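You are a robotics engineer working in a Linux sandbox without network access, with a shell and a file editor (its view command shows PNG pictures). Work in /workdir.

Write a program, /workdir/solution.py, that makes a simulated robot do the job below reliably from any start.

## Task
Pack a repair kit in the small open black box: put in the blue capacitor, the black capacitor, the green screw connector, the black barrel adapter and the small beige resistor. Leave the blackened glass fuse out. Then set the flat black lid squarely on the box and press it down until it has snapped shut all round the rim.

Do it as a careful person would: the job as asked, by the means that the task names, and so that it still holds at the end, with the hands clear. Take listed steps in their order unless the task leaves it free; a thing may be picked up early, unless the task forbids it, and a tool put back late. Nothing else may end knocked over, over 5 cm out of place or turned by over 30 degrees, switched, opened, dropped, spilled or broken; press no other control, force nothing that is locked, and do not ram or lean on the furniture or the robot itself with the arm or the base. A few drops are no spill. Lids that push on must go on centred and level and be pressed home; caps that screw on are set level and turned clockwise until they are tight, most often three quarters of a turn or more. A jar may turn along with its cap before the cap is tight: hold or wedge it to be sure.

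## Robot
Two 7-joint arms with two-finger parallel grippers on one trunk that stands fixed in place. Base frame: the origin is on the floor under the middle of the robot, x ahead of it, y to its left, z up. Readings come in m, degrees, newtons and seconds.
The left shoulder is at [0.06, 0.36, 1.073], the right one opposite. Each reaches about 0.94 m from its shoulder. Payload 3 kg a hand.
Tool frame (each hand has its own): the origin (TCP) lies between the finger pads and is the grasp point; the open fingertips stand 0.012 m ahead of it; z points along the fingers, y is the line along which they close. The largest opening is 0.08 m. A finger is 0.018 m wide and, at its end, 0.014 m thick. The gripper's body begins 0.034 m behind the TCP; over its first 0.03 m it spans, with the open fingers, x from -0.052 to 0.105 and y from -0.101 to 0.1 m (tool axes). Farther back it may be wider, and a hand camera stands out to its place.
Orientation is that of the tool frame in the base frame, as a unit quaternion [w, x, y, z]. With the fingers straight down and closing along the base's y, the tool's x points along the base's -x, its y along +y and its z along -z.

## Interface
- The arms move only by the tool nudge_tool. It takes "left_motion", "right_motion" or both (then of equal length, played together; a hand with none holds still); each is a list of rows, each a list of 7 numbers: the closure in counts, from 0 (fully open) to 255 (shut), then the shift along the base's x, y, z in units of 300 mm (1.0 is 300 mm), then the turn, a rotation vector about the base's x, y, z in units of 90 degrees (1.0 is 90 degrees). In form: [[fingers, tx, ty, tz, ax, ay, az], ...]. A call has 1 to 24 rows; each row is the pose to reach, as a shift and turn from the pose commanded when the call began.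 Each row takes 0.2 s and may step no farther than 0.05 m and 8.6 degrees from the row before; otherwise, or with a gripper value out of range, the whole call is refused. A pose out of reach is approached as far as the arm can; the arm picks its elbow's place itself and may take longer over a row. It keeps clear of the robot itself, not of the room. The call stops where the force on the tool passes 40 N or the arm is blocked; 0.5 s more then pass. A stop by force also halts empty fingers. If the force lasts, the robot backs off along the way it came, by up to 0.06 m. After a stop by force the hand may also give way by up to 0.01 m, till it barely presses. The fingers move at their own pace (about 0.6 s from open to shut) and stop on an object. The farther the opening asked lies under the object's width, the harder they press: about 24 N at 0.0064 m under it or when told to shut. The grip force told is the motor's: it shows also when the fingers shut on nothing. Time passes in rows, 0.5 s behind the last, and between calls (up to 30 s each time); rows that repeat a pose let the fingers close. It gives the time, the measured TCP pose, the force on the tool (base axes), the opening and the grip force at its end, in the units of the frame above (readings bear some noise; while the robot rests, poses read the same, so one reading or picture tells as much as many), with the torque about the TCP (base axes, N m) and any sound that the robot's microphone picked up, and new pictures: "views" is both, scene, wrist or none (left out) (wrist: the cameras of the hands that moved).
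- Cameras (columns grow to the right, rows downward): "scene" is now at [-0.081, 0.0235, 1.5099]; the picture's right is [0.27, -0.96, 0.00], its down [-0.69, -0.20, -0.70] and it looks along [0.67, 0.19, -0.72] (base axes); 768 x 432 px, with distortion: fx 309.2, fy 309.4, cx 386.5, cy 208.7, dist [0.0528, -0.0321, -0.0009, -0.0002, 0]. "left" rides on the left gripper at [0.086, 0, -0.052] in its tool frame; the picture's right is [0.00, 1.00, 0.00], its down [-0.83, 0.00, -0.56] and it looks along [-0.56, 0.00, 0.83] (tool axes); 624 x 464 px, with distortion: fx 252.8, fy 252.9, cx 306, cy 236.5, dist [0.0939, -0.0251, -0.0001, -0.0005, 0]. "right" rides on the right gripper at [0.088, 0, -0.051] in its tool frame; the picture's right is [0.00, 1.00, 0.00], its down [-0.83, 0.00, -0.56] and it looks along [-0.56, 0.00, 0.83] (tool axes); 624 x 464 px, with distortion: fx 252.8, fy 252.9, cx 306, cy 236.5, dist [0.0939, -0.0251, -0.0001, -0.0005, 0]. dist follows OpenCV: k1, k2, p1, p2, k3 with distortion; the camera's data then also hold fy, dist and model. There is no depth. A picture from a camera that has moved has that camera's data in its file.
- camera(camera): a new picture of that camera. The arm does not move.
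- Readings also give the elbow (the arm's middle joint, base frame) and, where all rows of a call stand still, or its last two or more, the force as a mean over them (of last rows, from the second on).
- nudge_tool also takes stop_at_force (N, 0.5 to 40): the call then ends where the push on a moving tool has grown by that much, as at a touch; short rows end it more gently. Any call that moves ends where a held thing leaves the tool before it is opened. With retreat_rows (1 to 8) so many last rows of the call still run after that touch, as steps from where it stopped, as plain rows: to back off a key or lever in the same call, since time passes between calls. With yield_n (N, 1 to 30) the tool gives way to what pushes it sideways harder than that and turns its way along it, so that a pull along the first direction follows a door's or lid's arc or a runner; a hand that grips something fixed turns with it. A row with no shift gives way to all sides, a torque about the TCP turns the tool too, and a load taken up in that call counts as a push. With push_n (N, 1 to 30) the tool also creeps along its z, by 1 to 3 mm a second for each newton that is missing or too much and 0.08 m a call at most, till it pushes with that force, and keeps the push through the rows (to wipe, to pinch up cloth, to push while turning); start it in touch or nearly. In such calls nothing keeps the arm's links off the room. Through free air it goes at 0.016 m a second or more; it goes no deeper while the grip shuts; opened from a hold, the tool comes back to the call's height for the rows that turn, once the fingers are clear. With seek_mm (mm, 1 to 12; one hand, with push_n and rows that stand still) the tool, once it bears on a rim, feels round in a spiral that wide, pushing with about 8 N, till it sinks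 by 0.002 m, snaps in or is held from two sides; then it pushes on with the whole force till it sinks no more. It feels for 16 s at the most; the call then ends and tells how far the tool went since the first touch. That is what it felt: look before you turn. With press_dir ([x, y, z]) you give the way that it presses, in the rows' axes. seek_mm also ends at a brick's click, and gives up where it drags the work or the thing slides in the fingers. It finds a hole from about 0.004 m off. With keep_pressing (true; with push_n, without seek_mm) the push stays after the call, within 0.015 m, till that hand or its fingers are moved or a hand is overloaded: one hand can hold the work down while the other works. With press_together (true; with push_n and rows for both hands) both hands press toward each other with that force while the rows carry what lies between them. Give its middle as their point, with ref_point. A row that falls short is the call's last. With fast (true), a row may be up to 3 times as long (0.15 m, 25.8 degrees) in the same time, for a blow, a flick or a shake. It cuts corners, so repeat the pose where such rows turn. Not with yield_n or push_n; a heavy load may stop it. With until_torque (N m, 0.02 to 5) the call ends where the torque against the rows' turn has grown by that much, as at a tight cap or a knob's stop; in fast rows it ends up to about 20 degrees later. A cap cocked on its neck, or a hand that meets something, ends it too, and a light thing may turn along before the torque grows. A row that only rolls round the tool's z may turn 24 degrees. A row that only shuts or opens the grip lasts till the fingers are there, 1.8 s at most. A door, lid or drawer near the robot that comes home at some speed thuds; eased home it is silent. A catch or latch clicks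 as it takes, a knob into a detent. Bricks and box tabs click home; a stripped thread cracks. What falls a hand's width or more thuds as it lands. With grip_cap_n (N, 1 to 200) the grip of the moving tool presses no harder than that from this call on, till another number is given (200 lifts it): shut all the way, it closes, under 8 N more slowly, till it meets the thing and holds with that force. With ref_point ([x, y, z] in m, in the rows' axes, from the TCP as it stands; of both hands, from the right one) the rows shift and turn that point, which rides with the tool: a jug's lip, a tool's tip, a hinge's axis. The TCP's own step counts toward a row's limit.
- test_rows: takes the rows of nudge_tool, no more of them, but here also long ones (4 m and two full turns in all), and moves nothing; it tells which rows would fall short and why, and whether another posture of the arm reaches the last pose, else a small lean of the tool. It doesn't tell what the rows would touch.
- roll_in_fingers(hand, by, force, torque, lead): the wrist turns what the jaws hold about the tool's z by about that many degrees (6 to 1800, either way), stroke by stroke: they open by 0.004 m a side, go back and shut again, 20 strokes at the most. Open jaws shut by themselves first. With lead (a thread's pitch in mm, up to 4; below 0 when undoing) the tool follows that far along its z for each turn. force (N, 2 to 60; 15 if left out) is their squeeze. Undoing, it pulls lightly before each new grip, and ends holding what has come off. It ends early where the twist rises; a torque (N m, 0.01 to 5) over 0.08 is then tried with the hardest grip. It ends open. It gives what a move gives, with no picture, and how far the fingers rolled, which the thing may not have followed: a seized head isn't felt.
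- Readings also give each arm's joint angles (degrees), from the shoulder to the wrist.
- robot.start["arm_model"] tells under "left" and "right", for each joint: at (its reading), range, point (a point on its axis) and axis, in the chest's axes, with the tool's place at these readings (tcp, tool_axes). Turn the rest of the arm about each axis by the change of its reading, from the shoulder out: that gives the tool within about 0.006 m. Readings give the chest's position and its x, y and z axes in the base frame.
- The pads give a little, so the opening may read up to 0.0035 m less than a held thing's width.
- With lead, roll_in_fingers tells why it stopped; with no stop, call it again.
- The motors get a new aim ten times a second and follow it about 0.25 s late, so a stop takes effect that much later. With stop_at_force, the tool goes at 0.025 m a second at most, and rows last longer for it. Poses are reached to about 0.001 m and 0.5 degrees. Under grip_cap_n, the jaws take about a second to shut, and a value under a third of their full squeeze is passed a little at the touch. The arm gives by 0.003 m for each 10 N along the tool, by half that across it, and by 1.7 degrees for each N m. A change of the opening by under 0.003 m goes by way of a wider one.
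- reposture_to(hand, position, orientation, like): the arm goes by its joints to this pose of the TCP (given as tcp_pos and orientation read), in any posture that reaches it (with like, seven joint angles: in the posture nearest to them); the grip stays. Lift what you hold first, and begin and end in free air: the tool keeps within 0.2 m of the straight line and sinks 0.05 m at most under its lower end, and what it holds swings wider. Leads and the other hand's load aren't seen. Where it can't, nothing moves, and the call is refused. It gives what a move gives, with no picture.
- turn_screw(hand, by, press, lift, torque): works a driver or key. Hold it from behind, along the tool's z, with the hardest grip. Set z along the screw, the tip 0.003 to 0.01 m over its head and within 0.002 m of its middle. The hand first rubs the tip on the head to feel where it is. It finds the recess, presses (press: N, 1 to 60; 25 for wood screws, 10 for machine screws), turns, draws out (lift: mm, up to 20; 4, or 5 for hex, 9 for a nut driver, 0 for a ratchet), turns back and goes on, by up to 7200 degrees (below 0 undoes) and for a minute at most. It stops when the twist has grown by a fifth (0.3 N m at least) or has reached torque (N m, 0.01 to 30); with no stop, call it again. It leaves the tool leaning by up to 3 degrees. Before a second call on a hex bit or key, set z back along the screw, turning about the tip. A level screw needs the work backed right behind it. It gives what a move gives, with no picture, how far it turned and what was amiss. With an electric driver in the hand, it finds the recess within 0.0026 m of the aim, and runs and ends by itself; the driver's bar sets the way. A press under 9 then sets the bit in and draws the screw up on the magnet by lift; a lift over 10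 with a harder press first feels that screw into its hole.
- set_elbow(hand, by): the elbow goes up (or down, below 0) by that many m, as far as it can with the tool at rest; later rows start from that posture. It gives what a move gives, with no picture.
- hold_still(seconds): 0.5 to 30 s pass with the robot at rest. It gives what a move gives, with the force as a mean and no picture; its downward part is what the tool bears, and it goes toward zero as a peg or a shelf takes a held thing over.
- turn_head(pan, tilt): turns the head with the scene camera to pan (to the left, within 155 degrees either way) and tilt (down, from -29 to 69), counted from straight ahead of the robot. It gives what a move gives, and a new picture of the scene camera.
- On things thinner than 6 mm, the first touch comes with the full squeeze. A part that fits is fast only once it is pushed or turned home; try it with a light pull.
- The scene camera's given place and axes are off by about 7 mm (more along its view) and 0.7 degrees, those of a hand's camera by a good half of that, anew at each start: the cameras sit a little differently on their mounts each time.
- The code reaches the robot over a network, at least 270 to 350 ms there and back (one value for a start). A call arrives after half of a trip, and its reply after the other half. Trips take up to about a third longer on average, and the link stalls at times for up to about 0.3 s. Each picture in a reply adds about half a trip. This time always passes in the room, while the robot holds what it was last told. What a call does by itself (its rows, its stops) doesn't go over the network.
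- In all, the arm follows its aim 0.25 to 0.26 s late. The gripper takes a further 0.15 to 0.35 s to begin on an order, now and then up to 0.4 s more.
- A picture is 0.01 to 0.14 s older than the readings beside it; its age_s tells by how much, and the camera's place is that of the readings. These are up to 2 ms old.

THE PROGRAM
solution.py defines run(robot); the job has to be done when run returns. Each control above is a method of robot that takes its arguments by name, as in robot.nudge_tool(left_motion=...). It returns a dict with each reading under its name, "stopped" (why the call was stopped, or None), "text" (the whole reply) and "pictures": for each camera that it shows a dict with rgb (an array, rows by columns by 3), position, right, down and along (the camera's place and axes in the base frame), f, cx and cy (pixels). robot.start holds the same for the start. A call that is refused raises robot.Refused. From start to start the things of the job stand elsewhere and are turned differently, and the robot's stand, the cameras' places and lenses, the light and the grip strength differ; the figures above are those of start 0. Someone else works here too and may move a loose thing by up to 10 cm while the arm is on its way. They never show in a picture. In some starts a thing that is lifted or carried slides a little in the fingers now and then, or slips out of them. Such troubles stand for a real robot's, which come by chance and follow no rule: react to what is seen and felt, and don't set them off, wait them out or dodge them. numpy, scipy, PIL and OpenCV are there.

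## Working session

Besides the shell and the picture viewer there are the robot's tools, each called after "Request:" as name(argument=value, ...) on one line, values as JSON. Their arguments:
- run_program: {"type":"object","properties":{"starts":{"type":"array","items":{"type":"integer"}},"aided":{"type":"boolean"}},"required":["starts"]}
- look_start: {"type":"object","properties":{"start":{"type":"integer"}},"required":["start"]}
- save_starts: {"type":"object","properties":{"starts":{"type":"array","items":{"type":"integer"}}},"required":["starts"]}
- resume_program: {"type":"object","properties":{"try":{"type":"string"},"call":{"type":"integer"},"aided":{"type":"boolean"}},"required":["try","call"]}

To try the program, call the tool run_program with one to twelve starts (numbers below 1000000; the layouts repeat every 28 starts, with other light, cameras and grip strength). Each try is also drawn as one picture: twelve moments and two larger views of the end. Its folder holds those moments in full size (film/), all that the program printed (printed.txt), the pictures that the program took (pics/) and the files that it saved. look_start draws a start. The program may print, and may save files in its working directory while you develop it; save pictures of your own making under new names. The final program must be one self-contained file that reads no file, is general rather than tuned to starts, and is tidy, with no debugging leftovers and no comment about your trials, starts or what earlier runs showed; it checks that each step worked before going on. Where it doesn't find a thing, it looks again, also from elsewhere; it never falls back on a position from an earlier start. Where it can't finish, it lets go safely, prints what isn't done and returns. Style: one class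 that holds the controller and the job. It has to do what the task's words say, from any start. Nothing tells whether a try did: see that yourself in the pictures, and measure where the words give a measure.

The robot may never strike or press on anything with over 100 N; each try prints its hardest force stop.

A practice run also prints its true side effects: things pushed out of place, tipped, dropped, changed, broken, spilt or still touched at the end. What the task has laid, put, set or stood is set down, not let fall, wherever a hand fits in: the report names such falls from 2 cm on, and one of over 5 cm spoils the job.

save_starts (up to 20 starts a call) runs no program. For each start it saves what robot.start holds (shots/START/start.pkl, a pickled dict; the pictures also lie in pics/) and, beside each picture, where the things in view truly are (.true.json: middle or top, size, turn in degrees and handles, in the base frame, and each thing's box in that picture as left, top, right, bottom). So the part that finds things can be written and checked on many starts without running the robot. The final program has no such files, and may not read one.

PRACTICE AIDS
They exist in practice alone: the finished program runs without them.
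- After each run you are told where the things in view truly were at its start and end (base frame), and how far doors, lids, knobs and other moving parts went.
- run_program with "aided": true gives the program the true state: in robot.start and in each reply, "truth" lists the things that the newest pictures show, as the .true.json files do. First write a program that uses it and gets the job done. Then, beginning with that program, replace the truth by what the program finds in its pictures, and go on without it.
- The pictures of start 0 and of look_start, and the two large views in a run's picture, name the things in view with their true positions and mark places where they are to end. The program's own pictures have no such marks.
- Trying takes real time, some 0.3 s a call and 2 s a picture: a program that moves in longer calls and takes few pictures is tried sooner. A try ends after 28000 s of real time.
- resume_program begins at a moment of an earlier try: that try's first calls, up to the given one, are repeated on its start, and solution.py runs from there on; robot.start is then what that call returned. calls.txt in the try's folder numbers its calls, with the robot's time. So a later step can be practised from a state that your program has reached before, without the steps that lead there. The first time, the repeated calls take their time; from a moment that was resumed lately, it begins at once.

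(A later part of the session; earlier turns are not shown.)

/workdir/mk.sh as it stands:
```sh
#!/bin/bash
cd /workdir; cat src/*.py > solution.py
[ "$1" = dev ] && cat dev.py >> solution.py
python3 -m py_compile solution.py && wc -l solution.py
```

```bash
cd /workdir && cp -r src src_055 && ./mk.sh && wc -l solution.py && awk 'length>120' solution.py | wc -l && python3 -c "import ast;ast.parse(open('solution.py').read())" && tail -30 solution.py
```

```text
1201 solution.py
1201 solution.py
0
        """Pack all the parts; tell whether they are in."""
        for _ in range(2):
            for name in self.PARTS:
                if not self.persist(self.look_over_box):
                    return False
                self.persist(self.pack, name)
            self.box_ready = False
            if self.persist(self.look_over_box) and len(self.contents) == len(self.PARTS):
                return True
        return False

    def work(self):
        """Do the job and leave the hands clear."""
        try:
            closed = (self.persist(self.explore) and self.fill_box()
                      and self.persist(self.put_lid_on) and self.persist(self.press_rim))
        except TimeoutError as trouble:
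            print(f"Giving up: {trouble}.")
            closed, self.troubled = False, True
        self.deadline = np.inf
        for arm in self.arms:
            self.persist(self.park, arm)
        for name in self.PARTS.keys() - self.contents.keys():
            print(f"Not done: the {name} is not in the box.")
        print("The kit is packed and the lid is shut." if closed else "Not done: the lid is not shut.")


def run(robot):
    """Do the job."""
    KitPacker(robot).work()
```

Request:
run_program(starts=[334901,953252,829809,127935,198414,631708,680130,698583,967415,893132,182168,227743])

```text
start 334901: the program ran to its end; ended at 319 s after 151 calls; force stops 0; side effects: none; picture: runs/056_start334901/film.png
truly, at the start (base frame, m): capacitor middle [0.7, 0.187, 0.748], turned 0.0 degrees; project box middle [0.758, 0.1, 0.756], turned -56.0 degrees; capacitor middle [0.79, 0.188, 0.748], turned 0.0 degrees; screw connector middle [0.755, -0.045, 0.745], turned -76.0 degrees; barrel adapter middle [0.66, -0.038, 0.746], turned 0.0 degrees; small resistor middle [0.557, 0.304, 0.744], turned -131.0 degrees; project box lid middle [0.75, -0.12, 0.744], turned 0.0 degrees; microfibre cloth middle [0.761, 0.521, 0.743]; blackened fuse middle [0.88, -0.03, 0.743], turned 0.0 degrees
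truly, at the end (base frame, m): capacitor middle [0.641, 0.084, 0.752], turned 34.0 degrees; project box middle [0.656, 0.093, 0.756], turned -57.0 degrees; capacitor middle [0.674, 0.103, 0.752], turned -146.0 degrees; screw connector middle [0.654, 0.102, 0.749], turned 41.0 degrees; barrel adapter middle [0.641, 0.115, 0.754], turned 36.0 degrees; small resistor middle [0.668, 0.077, 0.748], turned -52.0 degrees; microfibre cloth middle [0.761, 0.521, 0.743]; project box lid middle [0.656, 0.093, 0.778], turned -57.0 degrees
The kit is packed and the lid is shut.

start 953252: the program ran to its end; ended at 267 s after 129 calls; force stops 0; side effects: none; picture: runs/056_start953252/film.png
truly, at the start (base frame, m): capacitor middle [0.75, 0.087, 0.748], turned 0.0 degrees; project box middle [0.617, 0.026, 0.756], turned -39.0 degrees; capacitor middle [0.84, 0.088, 0.748], turned 0.0 degrees; screw connector middle [0.704, -0.046, 0.745], turned 174.0 degrees; barrel adapter middle [0.71, -0.138, 0.746], turned 0.0 degrees; small resistor middle [0.644, 0.218, 0.744], turned -8.0 degrees; microfibre cloth middle [0.811, 0.421, 0.743]; project box lid middle [0.8, -0.22, 0.744], turned 0.0 degrees
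truly, at the end (base frame, m): capacitor middle [0.609, 0.013, 0.752], turned 50.0 degrees; project box middle [0.619, 0.029, 0.756], turned -39.0 degrees; capacitor middle [0.632, 0.041, 0.752], turned 50.0 degrees; screw connector middle [0.619, 0.028, 0.749], turned -130.0 degrees; barrel adapter middle [0.598, 0.046, 0.751], turned 50.0 degrees; small resistor middle [0.639, 0.011, 0.748], turned -39.0 degrees; microfibre cloth middle [0.811, 0.421, 0.743]; project box lid middle [0.619, 0.029, 0.778], turned -40.0 degrees
The kit is packed and the lid is shut.

start 829809: the program ran to its end; ended at 300 s after 141 calls; force stops 0; side effects: none; picture: runs/056_start829809/film.png
truly, at the start (base frame, m): capacitor middle [0.7, 0.137, 0.748], turned 0.0 degrees; project box middle [0.867, 0.095, 0.756], turned -82.0 degrees; capacitor middle [0.79, 0.138, 0.748], turned 0.0 degrees; screw connector middle [0.549, 0.25, 0.745], turned 162.0 degrees; barrel adapter middle [0.66, -0.088, 0.746], turned 0.0 degrees; small resistor middle [0.629, 0.113, 0.744], turned 150.0 degrees; project box lid middle [0.75, -0.17, 0.744], turned 0.0 degrees; microfibre cloth middle [0.761, 0.471, 0.743]
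truly, at the end (base frame, m): capacitor middle [0.695, 0.019, 0.752], turned 9.0 degrees; project box middle [0.715, 0.025, 0.756], turned -81.0 degrees; capacitor middle [0.733, 0.025, 0.752], turned 9.0 degrees; screw connector middle [0.713, 0.024, 0.749], turned -172.0 degrees; barrel adapter middle [0.711, 0.052, 0.751], turned 8.0 degrees; small resistor middle [0.718, -0.001, 0.748], turned -81.0 degrees; microfibre cloth middle [0.761, 0.471, 0.743]
The kit is packed and the lid is shut.

start 127935: the program ran to its end; ended at 287 s after 134 calls; force stops 0; side effects: none; picture: runs/056_start127935/film.png
truly, at the start (base frame, m): capacitor middle [0.7, 0.087, 0.748], turned 0.0 degrees; project box middle [0.617, 0.059, 0.756], turned -21.0 degrees; capacitor middle [0.79, 0.088, 0.748], turned 0.0 degrees; screw connector middle [0.689, 0.213, 0.745], turned 52.0 degrees; barrel adapter middle [0.66, -0.138, 0.746], turned 0.0 degrees; small resistor middle [0.815, 0.169, 0.744], turned -100.0 degrees; project box lid middle [0.75, -0.22, 0.744], turned 0.0 degrees; microfibre cloth middle [0.761, 0.421, 0.743]; blackened fuse middle [0.88, -0.13, 0.743], turned 0.0 degrees
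truly, at the end (base frame, m): capacitor middle [0.612, 0.037, 0.752], turned 69.0 degrees; project box middle [0.617, 0.059, 0.756], turned -21.0 degrees; capacitor middle [0.625, 0.072, 0.752], turned 69.0 degrees; screw connector middle [0.618, 0.058, 0.749], turned 69.0 degrees; barrel adapter middle [0.593, 0.07, 0.751], turned 70.0 degrees; small resistor middle [0.643, 0.049, 0.748], turned -20.0 degrees; microfibre cloth middle [0.761, 0.421, 0.743]; project box lid middle [0.617, 0.059, 0.778], turned -21.0 degrees
Setback: the black capacitor has been moved.
The kit is packed and the lid is shut.

start 198414: the program ran to its end; ended at 300 s after 134 calls; force stops 0; side effects: none; picture: runs/056_start198414/film.png
truly, at the start (base frame, m): capacitor middle [0.75, 0.137, 0.748], turned 0.0 degrees; project box middle [0.614, -0.092, 0.756], turned -41.0 degrees; capacitor middle [0.84, 0.138, 0.748], turned 0.0 degrees; screw connector middle [0.823, -0.041, 0.745], turned 2.0 degrees; barrel adapter middle [0.71, -0.088, 0.746], turned 0.0 degrees; small resistor middle [0.583, 0.295, 0.744], turned -39.0 degrees; project box lid middle [0.8, -0.17, 0.744], turned 0.0 degrees
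truly, at the end (base frame, m): capacitor middle [0.601, -0.107, 0.752], turned 48.0 degrees; project box middle [0.612, -0.091, 0.756], turned -41.0 degrees; capacitor middle [0.628, -0.078, 0.752], turned -130.0 degrees; screw connector middle [0.613, -0.094, 0.749], turned -132.0 degrees; barrel adapter middle [0.595, -0.077, 0.751], turned 49.0 degrees; small resistor middle [0.632, -0.109, 0.748], turned -41.0 degrees; project box lid middle [0.612, -0.091, 0.778], turned -40.0 degrees; microfibre cloth middle [0.811, 0.471, 0.743]
The kit is packed and the lid is shut.

start 631708: the program ran to its end; ended at 292 s after 143 calls; force stops 0; side effects: none; picture: runs/056_start631708/film.png
truly, at the start (base frame, m): capacitor middle [0.7, 0.187, 0.748], turned 0.0 degrees; project box middle [0.844, 0.043, 0.756], turned -178.0 degrees; capacitor middle [0.79, 0.188, 0.748], turned 0.0 degrees; screw connector middle [0.618, 0.054, 0.745], turned 4.0 degrees; barrel adapter middle [0.66, -0.038, 0.746], turned 0.0 degrees; small resistor middle [0.657, 0.046, 0.744], turned -44.0 degrees; project box lid middle [0.75, -0.12, 0.744], turned 0.0 degrees; blackened fuse middle [0.88, -0.03, 0.743], turned 0.0 degrees
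truly, at the end (base frame, m): capacitor middle [0.6, 0.173, 0.752], turned 93.0 degrees; project box middle [0.602, 0.153, 0.756], turned -178.0 degrees; capacitor middle [0.601, 0.134, 0.752], turned 93.0 degrees; screw connector middle [0.603, 0.152, 0.749], turned 92.0 degrees; barrel adapter middle [0.626, 0.153, 0.751], turned -88.0 degrees; small resistor middle [0.575, 0.151, 0.748], turned 2.0 degrees; project box lid middle [0.602, 0.153, 0.778], turned 2.0 degrees; microfibre cloth middle [0.761, 0.521, 0.743]
The kit is packed and the lid is shut.

start 680130: the program ran to its end; ended at 329 s after 157 calls; force stops 0; side effects: none; picture: runs/056_start680130/film.png
truly, at the start (base frame, m): capacitor middle [0.75, 0.137, 0.748], turned 0.0 degrees; project box middle [0.858, 0.035, 0.756], turned 107.0 degrees; capacitor middle [0.84, 0.138, 0.748], turned 0.0 degrees; screw connector middle [0.81, 0.245, 0.745], turned -39.0 degrees; barrel adapter middle [0.71, -0.088, 0.746], turned 0.0 degrees; small resistor middle [0.69, 0.213, 0.744], turned -116.0 degrees; project box lid middle [0.8, -0.17, 0.744], turned 0.0 degrees; microfibre cloth middle [0.811, 0.471, 0.743]
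truly, at the end (base frame, m): capacitor middle [0.691, 0.019, 0.752], turned 18.0 degrees; project box middle [0.709, 0.028, 0.756], turned 107.0 degrees; capacitor middle [0.726, 0.027, 0.752], turned 17.0 degrees; screw connector middle [0.708, 0.026, 0.749], turned 17.0 degrees; barrel adapter middle [0.702, 0.052, 0.751], turned 16.0 degrees; small resistor middle [0.716, 0.001, 0.748], turned -73.0 degrees; microfibre cloth middle [0.811, 0.471, 0.743]
Setback: the spot where the table was felt is not bare.
The kit is packed and the lid is shut.

start 698583: the program ran to its end; ended at 336 s after 165 calls; force stops 0; side effects: none; picture: runs/056_start698583/film.png
truly, at the start (base frame, m): capacitor middle [0.7, 0.137, 0.748], turned 0.0 degrees; project box middle [0.801, 0.018, 0.756], turned -41.0 degrees; capacitor middle [0.79, 0.138, 0.748], turned 0.0 degrees; screw connector middle [0.53, 0.224, 0.745], turned -70.0 degrees; barrel adapter middle [0.66, -0.088, 0.746], turned 0.0 degrees; small resistor middle [0.709, 0.19, 0.744], turned 48.0 degrees; project box lid middle [0.75, -0.17, 0.744], turned 0.0 degrees; microfibre cloth middle [0.761, 0.471, 0.743]; blackened fuse middle [0.88, -0.08, 0.743], turned 0.0 degrees
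truly, at the end (base frame, m): capacitor middle [0.712, -0.011, 0.752], turned 50.0 degrees; project box middle [0.72, 0.007, 0.756], turned -40.0 degrees; capacitor middle [0.737, 0.019, 0.752], turned 49.0 degrees; screw connector middle [0.726, 0.007, 0.749], turned -131.0 degrees; barrel adapter middle [0.705, 0.024, 0.751], turned 49.0 degrees; small resistor middle [0.743, -0.01, 0.748], turned 140.0 degrees; microfibre cloth middle [0.761, 0.471, 0.743]
Setback: the box is no longer where it was.
Setback: the box is no longer where it was.
The kit is packed and the lid is shut.

start 967415: the program ran to its end; ended at 291 s after 135 calls; force stops 0; side effects: none; picture: runs/056_start967415/film.png
truly, at the start (base frame, m): capacitor middle [0.7, 0.137, 0.748], turned 0.0 degrees; project box middle [0.753, 0.057, 0.756], turned 95.0 degrees; capacitor middle [0.79, 0.138, 0.748], turned 0.0 degrees; screw connector middle [0.6, 0.264, 0.745], turned 119.0 degrees; barrel adapter middle [0.66, -0.088, 0.746], turned 0.0 degrees; small resistor middle [0.541, 0.35, 0.744], turned -66.0 degrees; project box lid middle [0.75, -0.17, 0.744], turned 0.0 degrees; microfibre cloth middle [0.761, 0.471, 0.743]
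truly, at the end (base frame, m): capacitor middle [0.687, 0.035, 0.752], turned 3.0 degrees; project box middle [0.708, 0.037, 0.756], turned 94.0 degrees; capacitor middle [0.728, 0.035, 0.752], turned 4.0 degrees; screw connector middle [0.708, 0.036, 0.749], turned -176.0 degrees; barrel adapter middle [0.703, 0.064, 0.751], turned 4.0 degrees; small resistor middle [0.71, 0.01, 0.748], turned -85.0 degrees; microfibre cloth middle [0.761, 0.471, 0.743]
The kit is packed and the lid is shut.

start 893132: the program ran to its end; ended at 293 s after 140 calls; force stops 0; side effects: none; picture: runs/056_start893132/film.png
truly, at the start (base frame, m): capacitor middle [0.7, 0.137, 0.748], turned 0.0 degrees; project box middle [0.745, -0.064, 0.756], turned -130.0 degrees; capacitor middle [0.79, 0.138, 0.748], turned 0.0 degrees; screw connector middle [0.593, 0.242, 0.745], turned -117.0 degrees; barrel adapter middle [0.66, -0.088, 0.746], turned 0.0 degrees; small resistor middle [0.716, 0.248, 0.744], turned 135.0 degrees; project box lid middle [0.75, -0.17, 0.744], turned 0.0 degrees; microfibre cloth middle [0.761, 0.471, 0.743]; blackened fuse middle [0.88, -0.08, 0.743], turned 0.0 degrees
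truly, at the end (base frame, m): capacitor middle [0.695, 0.025, 0.752], turned 140.0 degrees; project box middle [0.715, 0.013, 0.756], turned -131.0 degrees; capacitor middle [0.725, -0.006, 0.752], turned 138.0 degrees; screw connector middle [0.717, 0.011, 0.749], turned -39.0 degrees; barrel adapter middle [0.732, 0.031, 0.751], turned -40.0 degrees; small resistor middle [0.698, -0.01, 0.748], turned -130.0 degrees; microfibre cloth middle [0.761, 0.471, 0.743]
The kit is packed and the lid is shut.

start 182168: the program ran to its end; ended at 297 s after 137 calls; force stops 0; side effects: none; picture: runs/056_start182168/film.png
truly, at the start (base frame, m): capacitor middle [0.7, 0.187, 0.748], turned 0.0 degrees; project box middle [0.844, 0.043, 0.756], turned -178.0 degrees; capacitor middle [0.79, 0.188, 0.748], turned 0.0 degrees; screw connector middle [0.618, 0.054, 0.745], turned 4.0 degrees; barrel adapter middle [0.66, -0.038, 0.746], turned 0.0 degrees; small resistor middle [0.657, 0.046, 0.744], turned -44.0 degrees; project box lid middle [0.75, -0.12, 0.744], turned 0.0 degrees; blackened fuse middle [0.88, -0.03, 0.743], turned 0.0 degrees; microfibre cloth middle [0.761, 0.521, 0.743]
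truly, at the end (base frame, m): capacitor middle [0.599, 0.165, 0.752], turned 91.0 degrees; project box middle [0.602, 0.144, 0.756], turned -179.0 degrees; capacitor middle [0.6, 0.129, 0.752], turned 91.0 degrees; screw connector middle [0.6, 0.145, 0.749], turned 91.0 degrees; barrel adapter middle [0.626, 0.147, 0.751], turned -89.0 degrees; small resistor middle [0.576, 0.144, 0.748], turned 1.0 degrees; project box lid middle [0.602, 0.144, 0.778], turned 1.0 degrees; microfibre cloth middle [0.761, 0.521, 0.743]
The kit is packed and the lid is shut.

start 227743: the program ran to its end; ended at 275 s after 133 calls; force stops 0; side effects: none; picture: runs/056_start227743/film.png
truly, at the start (base frame, m): capacitor middle [0.7, 0.137, 0.748], turned 0.0 degrees; project box middle [0.702, 0.05, 0.756], turned -2.0 degrees; capacitor middle [0.79, 0.138, 0.748], turned 0.0 degrees; screw connector middle [0.83, 0.088, 0.745], turned 21.0 degrees; barrel adapter middle [0.66, -0.088, 0.746], turned 0.0 degrees; small resistor middle [0.743, 0.29, 0.744], turned -172.0 degrees; project box lid middle [0.75, -0.17, 0.744], turned 0.0 degrees; microfibre cloth middle [0.761, 0.471, 0.743]
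truly, at the end (base frame, m): capacitor middle [0.698, 0.075, 0.752], turned 87.0 degrees; project box middle [0.701, 0.055, 0.756], turned -3.0 degrees; capacitor middle [0.698, 0.033, 0.752], turned 87.0 degrees; screw connector middle [0.7, 0.053, 0.749], turned 87.0 degrees; barrel adapter middle [0.726, 0.052, 0.751], turned -93.0 degrees; small resistor middle [0.676, 0.057, 0.748], turned -179.0 degrees; microfibre cloth middle [0.761, 0.47, 0.743]; project box lid middle [0.701, 0.055, 0.778], turned -3.0 degrees
The kit is packed and the lid is shut.
```

```bash
cd /workdir && cat ends.py; python3 ends.py runs/056_start*; ls runs/056_start829809 runs/056_start829809/film
```

```text
import sys,glob,cv2,numpy as np,os
ims=[]
for run in sys.argv[1:]:
    f=sorted(glob.glob(f'{run}/film/*.png'))[-1]
    im=cv2.imread(f); big=cv2.imread(f'{run}/film.png')[620:980,0:640].astype(int)
    g=((big[...,1]>220)&(big[...,0]<60)&(big[...,2]<60))
    ys,xs=np.nonzero(g); x=xs.min()+5; y=np.median(ys[xs<xs.min()+3]); s=im.shape[1]/640
    x,y=int(x*s),int(y*s)+5; r=int(32*s)
    c=cv2.resize(im[max(y-r,0):y+r,x-r:x+r],(380,380),interpolation=cv2.INTER_CUBIC)
    c=(255*(c/255.)**0.6).astype(np.uint8)
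    cv2.putText(c,os.path.basename(run),(3,14),0,0.5,(0,0,255),1)
    ims.append(c)
n=min(5,len(ims))
while len(ims)%n: ims.append(np.zeros_like(ims[0]))
cv2.imwrite('tmp/a.png',np.vstack([np.hstack(ims[i:i+n]) for i in range(0,len(ims),n)]))
runs/056_start829809:
calls.txt
film
film.png
pics
printed.txt
solution.py

runs/056_start829809/film:
00_0s.png
01_19s.png
02_37s.png
03_57s.png
04_78s.png
05_99s.png
06_128s.png
07_153s.png
08_181s.png
09_218s.png
10_263s.png
11_300s.png
```

View /workdir/tmp/a.png

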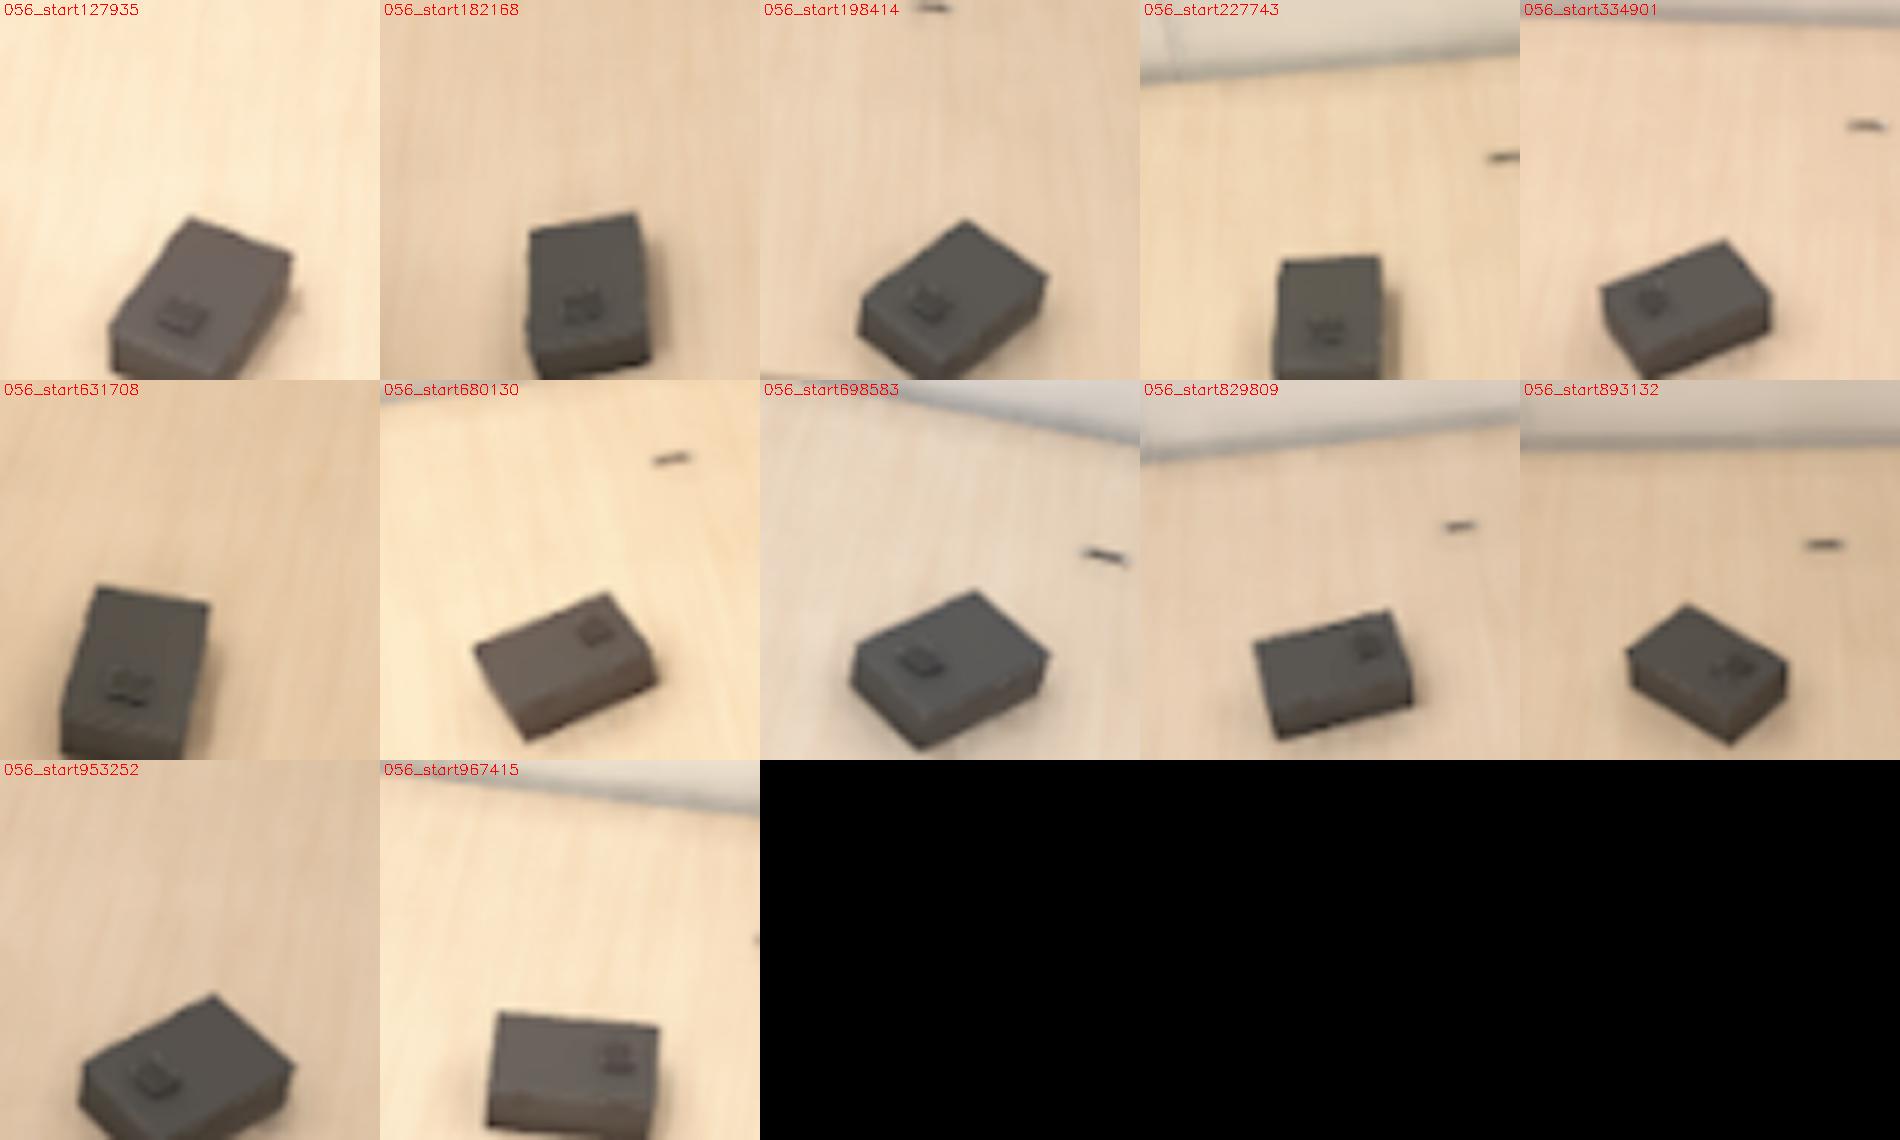

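Request:
run_program(starts=[551324,925976,175253,167345,624125,873754,578244,763934,97404,708270,754122,332931])

```text
start 551324: the program ran to its end; ended at 298 s after 141 calls; force stops 0; side effects: none; picture: runs/057_start551324/film.png
truly, at the start (base frame, m): capacitor middle [0.7, 0.187, 0.748], turned 0.0 degrees; project box middle [0.566, -0.04, 0.756], turned -175.0 degrees; capacitor middle [0.79, 0.188, 0.748], turned 0.0 degrees; screw connector middle [0.797, 0.234, 0.745], turned 89.0 degrees; barrel adapter middle [0.66, -0.038, 0.746], turned 0.0 degrees; small resistor middle [0.645, 0.212, 0.744], turned 79.0 degrees; project box lid middle [0.75, -0.12, 0.744], turned 0.0 degrees; blackened fuse middle [0.88, -0.03, 0.743], turned 0.0 degrees
truly, at the end (base frame, m): capacitor middle [0.559, -0.019, 0.752], turned 94.0 degrees; project box middle [0.563, -0.039, 0.756], turned -175.0 degrees; capacitor middle [0.561, -0.058, 0.752], turned 95.0 degrees; screw connector middle [0.564, -0.041, 0.749], turned 95.0 degrees; barrel adapter middle [0.584, -0.037, 0.754], turned -82.0 degrees; small resistor middle [0.537, -0.042, 0.748], turned 5.0 degrees; microfibre cloth middle [0.761, 0.521, 0.743]; project box lid middle [0.563, -0.039, 0.778], turned 4.0 degrees
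Setback: the resistor is no longer where it was.
The kit is packed and the lid is shut.

start 925976: the program ran to its end; ended at 298 s after 139 calls; force stops 0; side effects: none; picture: runs/057_start925976/film.png
truly, at the start (base frame, m): capacitor middle [0.7, 0.137, 0.748], turned 0.0 degrees; project box middle [0.745, -0.064, 0.756], turned -130.0 degrees; capacitor middle [0.79, 0.138, 0.748], turned 0.0 degrees; screw connector middle [0.593, 0.242, 0.745], turned -117.0 degrees; barrel adapter middle [0.66, -0.088, 0.746], turned 0.0 degrees; small resistor middle [0.716, 0.248, 0.744], turned 135.0 degrees; project box lid middle [0.75, -0.17, 0.744], turned 0.0 degrees; microfibre cloth middle [0.761, 0.471, 0.743]; blackened fuse middle [0.88, -0.08, 0.743], turned 0.0 degrees
truly, at the end (base frame, m): capacitor middle [0.69, 0.042, 0.752], turned -43.0 degrees; project box middle [0.708, 0.031, 0.756], turned -132.0 degrees; capacitor middle [0.721, 0.015, 0.752], turned -42.0 degrees; screw connector middle [0.704, 0.031, 0.749], turned -41.0 degrees; barrel adapter middle [0.724, 0.052, 0.751], turned -42.0 degrees; small resistor middle [0.689, 0.011, 0.748], turned 48.0 degrees; microfibre cloth middle [0.761, 0.471, 0.743]
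The kit is packed and the lid is shut.

start 175253: the program ran to its end; ended at 325 s after 152 calls; force stops 0; side effects: none; picture: runs/057_start175253/film.png
truly, at the start (base frame, m): capacitor middle [0.7, 0.137, 0.748], turned 0.0 degrees; project box middle [0.867, 0.095, 0.756], turned -82.0 degrees; capacitor middle [0.79, 0.138, 0.748], turned 0.0 degrees; screw connector middle [0.549, 0.25, 0.745], turned 162.0 degrees; barrel adapter middle [0.66, -0.088, 0.746], turned 0.0 degrees; small resistor middle [0.629, 0.113, 0.744], turned 150.0 degrees; project box lid middle [0.75, -0.17, 0.744], turned 0.0 degrees; microfibre cloth middle [0.761, 0.471, 0.743]; blackened fuse middle [0.88, -0.08, 0.743], turned 0.0 degrees
truly, at the end (base frame, m): capacitor middle [0.69, 0.025, 0.752], turned 8.0 degrees; project box middle [0.707, 0.028, 0.756], turned -81.0 degrees; capacitor middle [0.729, 0.03, 0.752], turned 8.0 degrees; screw connector middle [0.706, 0.029, 0.749], turned -172.0 degrees; barrel adapter middle [0.707, 0.055, 0.751], turned 10.0 degrees; small resistor middle [0.712, 0.003, 0.748], turned -81.0 degrees; microfibre cloth middle [0.761, 0.471, 0.743]
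The kit is packed and the lid is shut.

start 167345: the program ran to its end; ended at 319 s after 145 calls; force stops 0; side effects: none; picture: runs/057_start167345/film.png
truly, at the start (base frame, m): capacitor middle [0.75, 0.187, 0.748], turned 0.0 degrees; project box middle [0.603, -0.005, 0.756], turned 171.0 degrees; capacitor middle [0.84, 0.188, 0.748], turned 0.0 degrees; screw connector middle [0.658, -0.101, 0.745], turned 177.0 degrees; barrel adapter middle [0.71, -0.038, 0.746], turned 0.0 degrees; small resistor middle [0.668, 0.186, 0.744], turned 163.0 degrees; project box lid middle [0.8, -0.12, 0.744], turned 0.0 degrees
truly, at the end (base frame, m): capacitor middle [0.6, -0.021, 0.752], turned 82.0 degrees; project box middle [0.604, -0.002, 0.756], turned 171.0 degrees; capacitor middle [0.608, 0.017, 0.752], turned 81.0 degrees; screw connector middle [0.636, -0.006, 0.749], turned 170.0 degrees; barrel adapter middle [0.578, 0.003, 0.751], turned 80.0 degrees; small resistor middle [0.629, -0.006, 0.759], turned 170.0 degrees; microfibre cloth middle [0.811, 0.521, 0.743]; project box lid middle [0.604, -0.002, 0.778], turned -10.0 degrees
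Setback: the lid has slipped out.
The kit is packed and the lid is shut.

start 624125: the program ran to its end; ended at 302 s after 141 calls; force stops 0; side effects: none; picture: runs/057_start624125/film.png
truly, at the start (base frame, m): capacitor middle [0.7, 0.187, 0.748], turned 0.0 degrees; project box middle [0.676, 0.267, 0.756], turned 170.0 degrees; capacitor middle [0.79, 0.188, 0.748], turned 0.0 degrees; screw connector middle [0.531, 0.088, 0.745], turned 79.0 degrees; barrel adapter middle [0.66, -0.038, 0.746], turned 0.0 degrees; small resistor middle [0.866, 0.203, 0.744], turned 119.0 degrees; project box lid middle [0.75, -0.12, 0.744], turned 0.0 degrees; blackened fuse middle [0.88, -0.03, 0.743], turned 0.0 degrees; microfibre cloth middle [0.761, 0.521, 0.743]
truly, at the end (base frame, m): capacitor middle [0.634, 0.098, 0.752], turned 80.0 degrees; project box middle [0.635, 0.117, 0.756], turned 171.0 degrees; capacitor middle [0.641, 0.137, 0.752], turned 80.0 degrees; screw connector middle [0.633, 0.118, 0.749], turned 80.0 degrees; barrel adapter middle [0.61, 0.121, 0.751], turned 80.0 degrees; small resistor middle [0.658, 0.113, 0.748], turned 171.0 degrees; project box lid middle [0.635, 0.117, 0.778], turned -9.0 degrees; microfibre cloth middle [0.761, 0.521, 0.743]
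The kit is packed and the lid is shut.

start 873754: the program ran to its end; ended at 265 s after 126 calls; force stops 0; side effects: none; picture: runs/057_start873754/film.png
truly, at the start (base frame, m): capacitor middle [0.7, 0.137, 0.748], turned 0.0 degrees; project box middle [0.578, 0.028, 0.756], turned 108.0 degrees; capacitor middle [0.79, 0.138, 0.748], turned 0.0 degrees; screw connector middle [0.777, 0.025, 0.745], turned 0.0 degrees; barrel adapter middle [0.66, -0.088, 0.746], turned 0.0 degrees; small resistor middle [0.537, 0.201, 0.744], turned 0.0 degrees; project box lid middle [0.75, -0.17, 0.744], turned 0.0 degrees; microfibre cloth middle [0.761, 0.471, 0.743]
truly, at the end (base frame, m): capacitor middle [0.558, 0.017, 0.752], turned 19.0 degrees; project box middle [0.573, 0.027, 0.756], turned 108.0 degrees; capacitor middle [0.595, 0.03, 0.752], turned 19.0 degrees; screw connector middle [0.574, 0.025, 0.749], turned -161.0 degrees; barrel adapter middle [0.57, 0.053, 0.751], turned 18.0 degrees; small resistor middle [0.583, -0.001, 0.748], turned 108.0 degrees; microfibre cloth middle [0.761, 0.471, 0.743]; project box lid middle [0.573, 0.027, 0.778], turned 108.0 degrees
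The kit is packed and the lid is shut.

start 578244: the program ran to its end; ended at 305 s after 147 calls; force stops 0; side effects: none; picture: runs/057_start578244/film.png
truly, at the start (base frame, m): capacitor middle [0.7, 0.137, 0.748], turned 0.0 degrees; project box middle [0.745, -0.064, 0.756], turned -130.0 degrees; capacitor middle [0.79, 0.138, 0.748], turned 0.0 degrees; screw connector middle [0.593, 0.242, 0.745], turned -117.0 degrees; barrel adapter middle [0.66, -0.088, 0.746], turned 0.0 degrees; small resistor middle [0.716, 0.248, 0.744], turned 135.0 degrees; project box lid middle [0.75, -0.17, 0.744], turned 0.0 degrees
truly, at the end (base frame, m): capacitor middle [0.694, 0.033, 0.752], turned -40.0 degrees; project box middle [0.711, 0.021, 0.756], turned -130.0 degrees; capacitor middle [0.724, 0.008, 0.752], turned 140.0 degrees; screw connector middle [0.713, 0.019, 0.749], turned -40.0 degrees; barrel adapter middle [0.728, 0.04, 0.751], turned -40.0 degrees; small resistor middle [0.694, 0.002, 0.748], turned 49.0 degrees; microfibre cloth middle [0.761, 0.471, 0.743]
The kit is packed and the lid is shut.

start 763934: the program ran to its end; ended at 317 s after 152 calls; force stops 0; side effects: none; picture: runs/057_start763934/film.png
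truly, at the start (base frame, m): capacitor middle [0.75, 0.137, 0.748], turned 0.0 degrees; project box middle [0.858, 0.035, 0.756], turned 107.0 degrees; capacitor middle [0.84, 0.138, 0.748], turned 0.0 degrees; screw connector middle [0.81, 0.245, 0.745], turned -39.0 degrees; barrel adapter middle [0.71, -0.088, 0.746], turned 0.0 degrees; small resistor middle [0.69, 0.213, 0.744], turned -116.0 degrees; project box lid middle [0.8, -0.17, 0.744], turned 0.0 degrees; blackened fuse middle [0.93, -0.08, 0.743], turned 0.0 degrees
truly, at the end (base frame, m): capacitor middle [0.692, 0.028, 0.752], turned 18.0 degrees; project box middle [0.709, 0.032, 0.756], turned 107.0 degrees; capacitor middle [0.723, 0.038, 0.752], turned 105.0 degrees; screw connector middle [0.718, -0.001, 0.749], turned -73.0 degrees; barrel adapter middle [0.7, 0.057, 0.751], turned 17.0 degrees; small resistor middle [0.716, 0.006, 0.759], turned -72.0 degrees; microfibre cloth middle [0.811, 0.471, 0.743]
Setback: the black capacitor has been moved.
The kit is packed and the lid is shut.

start 97404: the program ran to its end; ended at 300 s after 138 calls; force stops 0; side effects: none; picture: runs/057_start97404/film.png
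truly, at the start (base frame, m): capacitor middle [0.75, 0.087, 0.748], turned 0.0 degrees; project box middle [0.617, 0.026, 0.756], turned -39.0 degrees; capacitor middle [0.84, 0.088, 0.748], turned 0.0 degrees; screw connector middle [0.704, -0.046, 0.745], turned 174.0 degrees; barrel adapter middle [0.71, -0.138, 0.746], turned 0.0 degrees; small resistor middle [0.644, 0.218, 0.744], turned -8.0 degrees; project box lid middle [0.8, -0.22, 0.744], turned 0.0 degrees
truly, at the end (base frame, m): capacitor middle [0.611, 0.013, 0.752], turned 50.0 degrees; project box middle [0.615, 0.023, 0.756], turned -41.0 degrees; capacitor middle [0.632, 0.039, 0.752], turned 52.0 degrees; screw connector middle [0.636, 0.006, 0.749], turned -48.0 degrees; barrel adapter middle [0.596, 0.044, 0.751], turned 48.0 degrees; small resistor middle [0.619, 0.025, 0.748], turned -40.0 degrees; microfibre cloth middle [0.811, 0.421, 0.743]; project box lid middle [0.615, 0.023, 0.778], turned -41.0 degrees
The kit is packed and the lid is shut.

start 708270: the program ran to its end; ended at 302 s after 142 calls; force stops 0; side effects: none; picture: runs/057_start708270/film.png
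truly, at the start (base frame, m): capacitor middle [0.75, 0.137, 0.748], turned 0.0 degrees; project box middle [0.858, 0.035, 0.756], turned 107.0 degrees; capacitor middle [0.84, 0.138, 0.748], turned 0.0 degrees; screw connector middle [0.81, 0.245, 0.745], turned -39.0 degrees; barrel adapter middle [0.71, -0.088, 0.746], turned 0.0 degrees; small resistor middle [0.69, 0.213, 0.744], turned -116.0 degrees; project box lid middle [0.8, -0.17, 0.744], turned 0.0 degrees
truly, at the end (base frame, m): capacitor middle [0.69, 0.027, 0.752], turned 16.0 degrees; project box middle [0.707, 0.032, 0.756], turned 107.0 degrees; capacitor middle [0.721, 0.032, 0.752], turned -172.0 degrees; screw connector middle [0.715, -0.002, 0.749], turned -73.0 degrees; barrel adapter middle [0.7, 0.057, 0.751], turned 17.0 degrees; small resistor middle [0.715, 0.005, 0.759], turned -74.0 degrees; microfibre cloth middle [0.811, 0.471, 0.743]
The kit is packed and the lid is shut.

start 754122: the program ran to its end; ended at 310 s after 145 calls; force stops 0; side effects: none; picture: runs/057_start754122/film.png
truly, at the start (base frame, m): capacitor middle [0.75, 0.087, 0.748], turned 0.0 degrees; project box middle [0.719, 0.176, 0.756], turned -150.0 degrees; capacitor middle [0.84, 0.088, 0.748], turned 0.0 degrees; screw connector middle [0.828, 0.04, 0.745], turned 30.0 degrees; barrel adapter middle [0.71, -0.138, 0.746], turned 0.0 degrees; small resistor middle [0.761, 0.02, 0.744], turned -174.0 degrees; project box lid middle [0.8, -0.22, 0.744], turned 0.0 degrees
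truly, at the end (base frame, m): capacitor middle [0.673, -0.026, 0.752], turned 120.0 degrees; project box middle [0.686, -0.041, 0.756], turned -149.0 degrees; capacitor middle [0.695, -0.061, 0.752], turned 120.0 degrees; screw connector middle [0.686, -0.042, 0.749], turned 122.0 degrees; barrel adapter middle [0.708, -0.026, 0.751], turned -59.0 degrees; small resistor middle [0.666, -0.054, 0.748], turned 31.0 degrees; microfibre cloth middle [0.811, 0.421, 0.743]; project box lid middle [0.686, -0.041, 0.778], turned 31.0 degrees
The kit is packed and the lid is shut.

start 332931: the program ran to its end; ended at 317 s after 160 calls; force stops 0; side effects: none; picture: runs/057_start332931/film.png
truly, at the start (base frame, m): capacitor middle [0.7, 0.137, 0.748], turned 0.0 degrees; project box middle [0.801, 0.018, 0.756], turned -41.0 degrees; capacitor middle [0.79, 0.138, 0.748], turned 0.0 degrees; screw connector middle [0.53, 0.224, 0.745], turned -70.0 degrees; barrel adapter middle [0.66, -0.088, 0.746], turned 0.0 degrees; small resistor middle [0.709, 0.19, 0.744], turned 48.0 degrees; project box lid middle [0.75, -0.17, 0.744], turned 0.0 degrees; blackened fuse middle [0.88, -0.08, 0.743], turned 0.0 degrees
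truly, at the end (base frame, m): capacitor middle [0.709, 0.0, 0.752], turned 48.0 degrees; project box middle [0.72, 0.015, 0.756], turned -41.0 degrees; capacitor middle [0.735, 0.028, 0.752], turned 48.0 degrees; screw connector middle [0.72, 0.013, 0.749], turned -130.0 degrees; barrel adapter middle [0.702, 0.034, 0.751], turned 49.0 degrees; small resistor middle [0.739, -0.003, 0.748], turned 139.0 degrees; microfibre cloth middle [0.761, 0.471, 0.743]
Setback: the box is no longer where it was.
The kit is packed and the lid is shut.
```

```bash
cd /workdir && python3 ends.py runs/057_start*; grep -il "click\|snap" runs/05[67]_start*/calls.txt | wc -l; tail -25 runs/057_start925976/calls.txt | cut -c1-220
```

```text
0
115 250.3 s nudge_tool
116 251.4 s nudge_tool
117 252.9 s nudge_tool
118 254.7 s nudge_tool
119 255.8 s nudge_tool
120 256.4 s camera
121 261.3 s nudge_tool
122 261.6 s camera
123 263.9 s nudge_tool
124 265.0 s nudge_tool
125 266.1 s nudge_tool
126 267.2 s nudge_tool
127 270.4 s nudge_tool
128 274.3 s nudge_tool
129 275.8 s nudge_tool
130 277.1 s nudge_tool
131 278.7 s nudge_tool
132 279.9 s nudge_tool
133 283.7 s nudge_tool
134 285.0 s nudge_tool
135 286.3 s nudge_tool
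136 287.4 s nudge_tool
137 291.1 s nudge_tool
138 292.8 s nudge_tool
139 298.1 s nudge_tool
```

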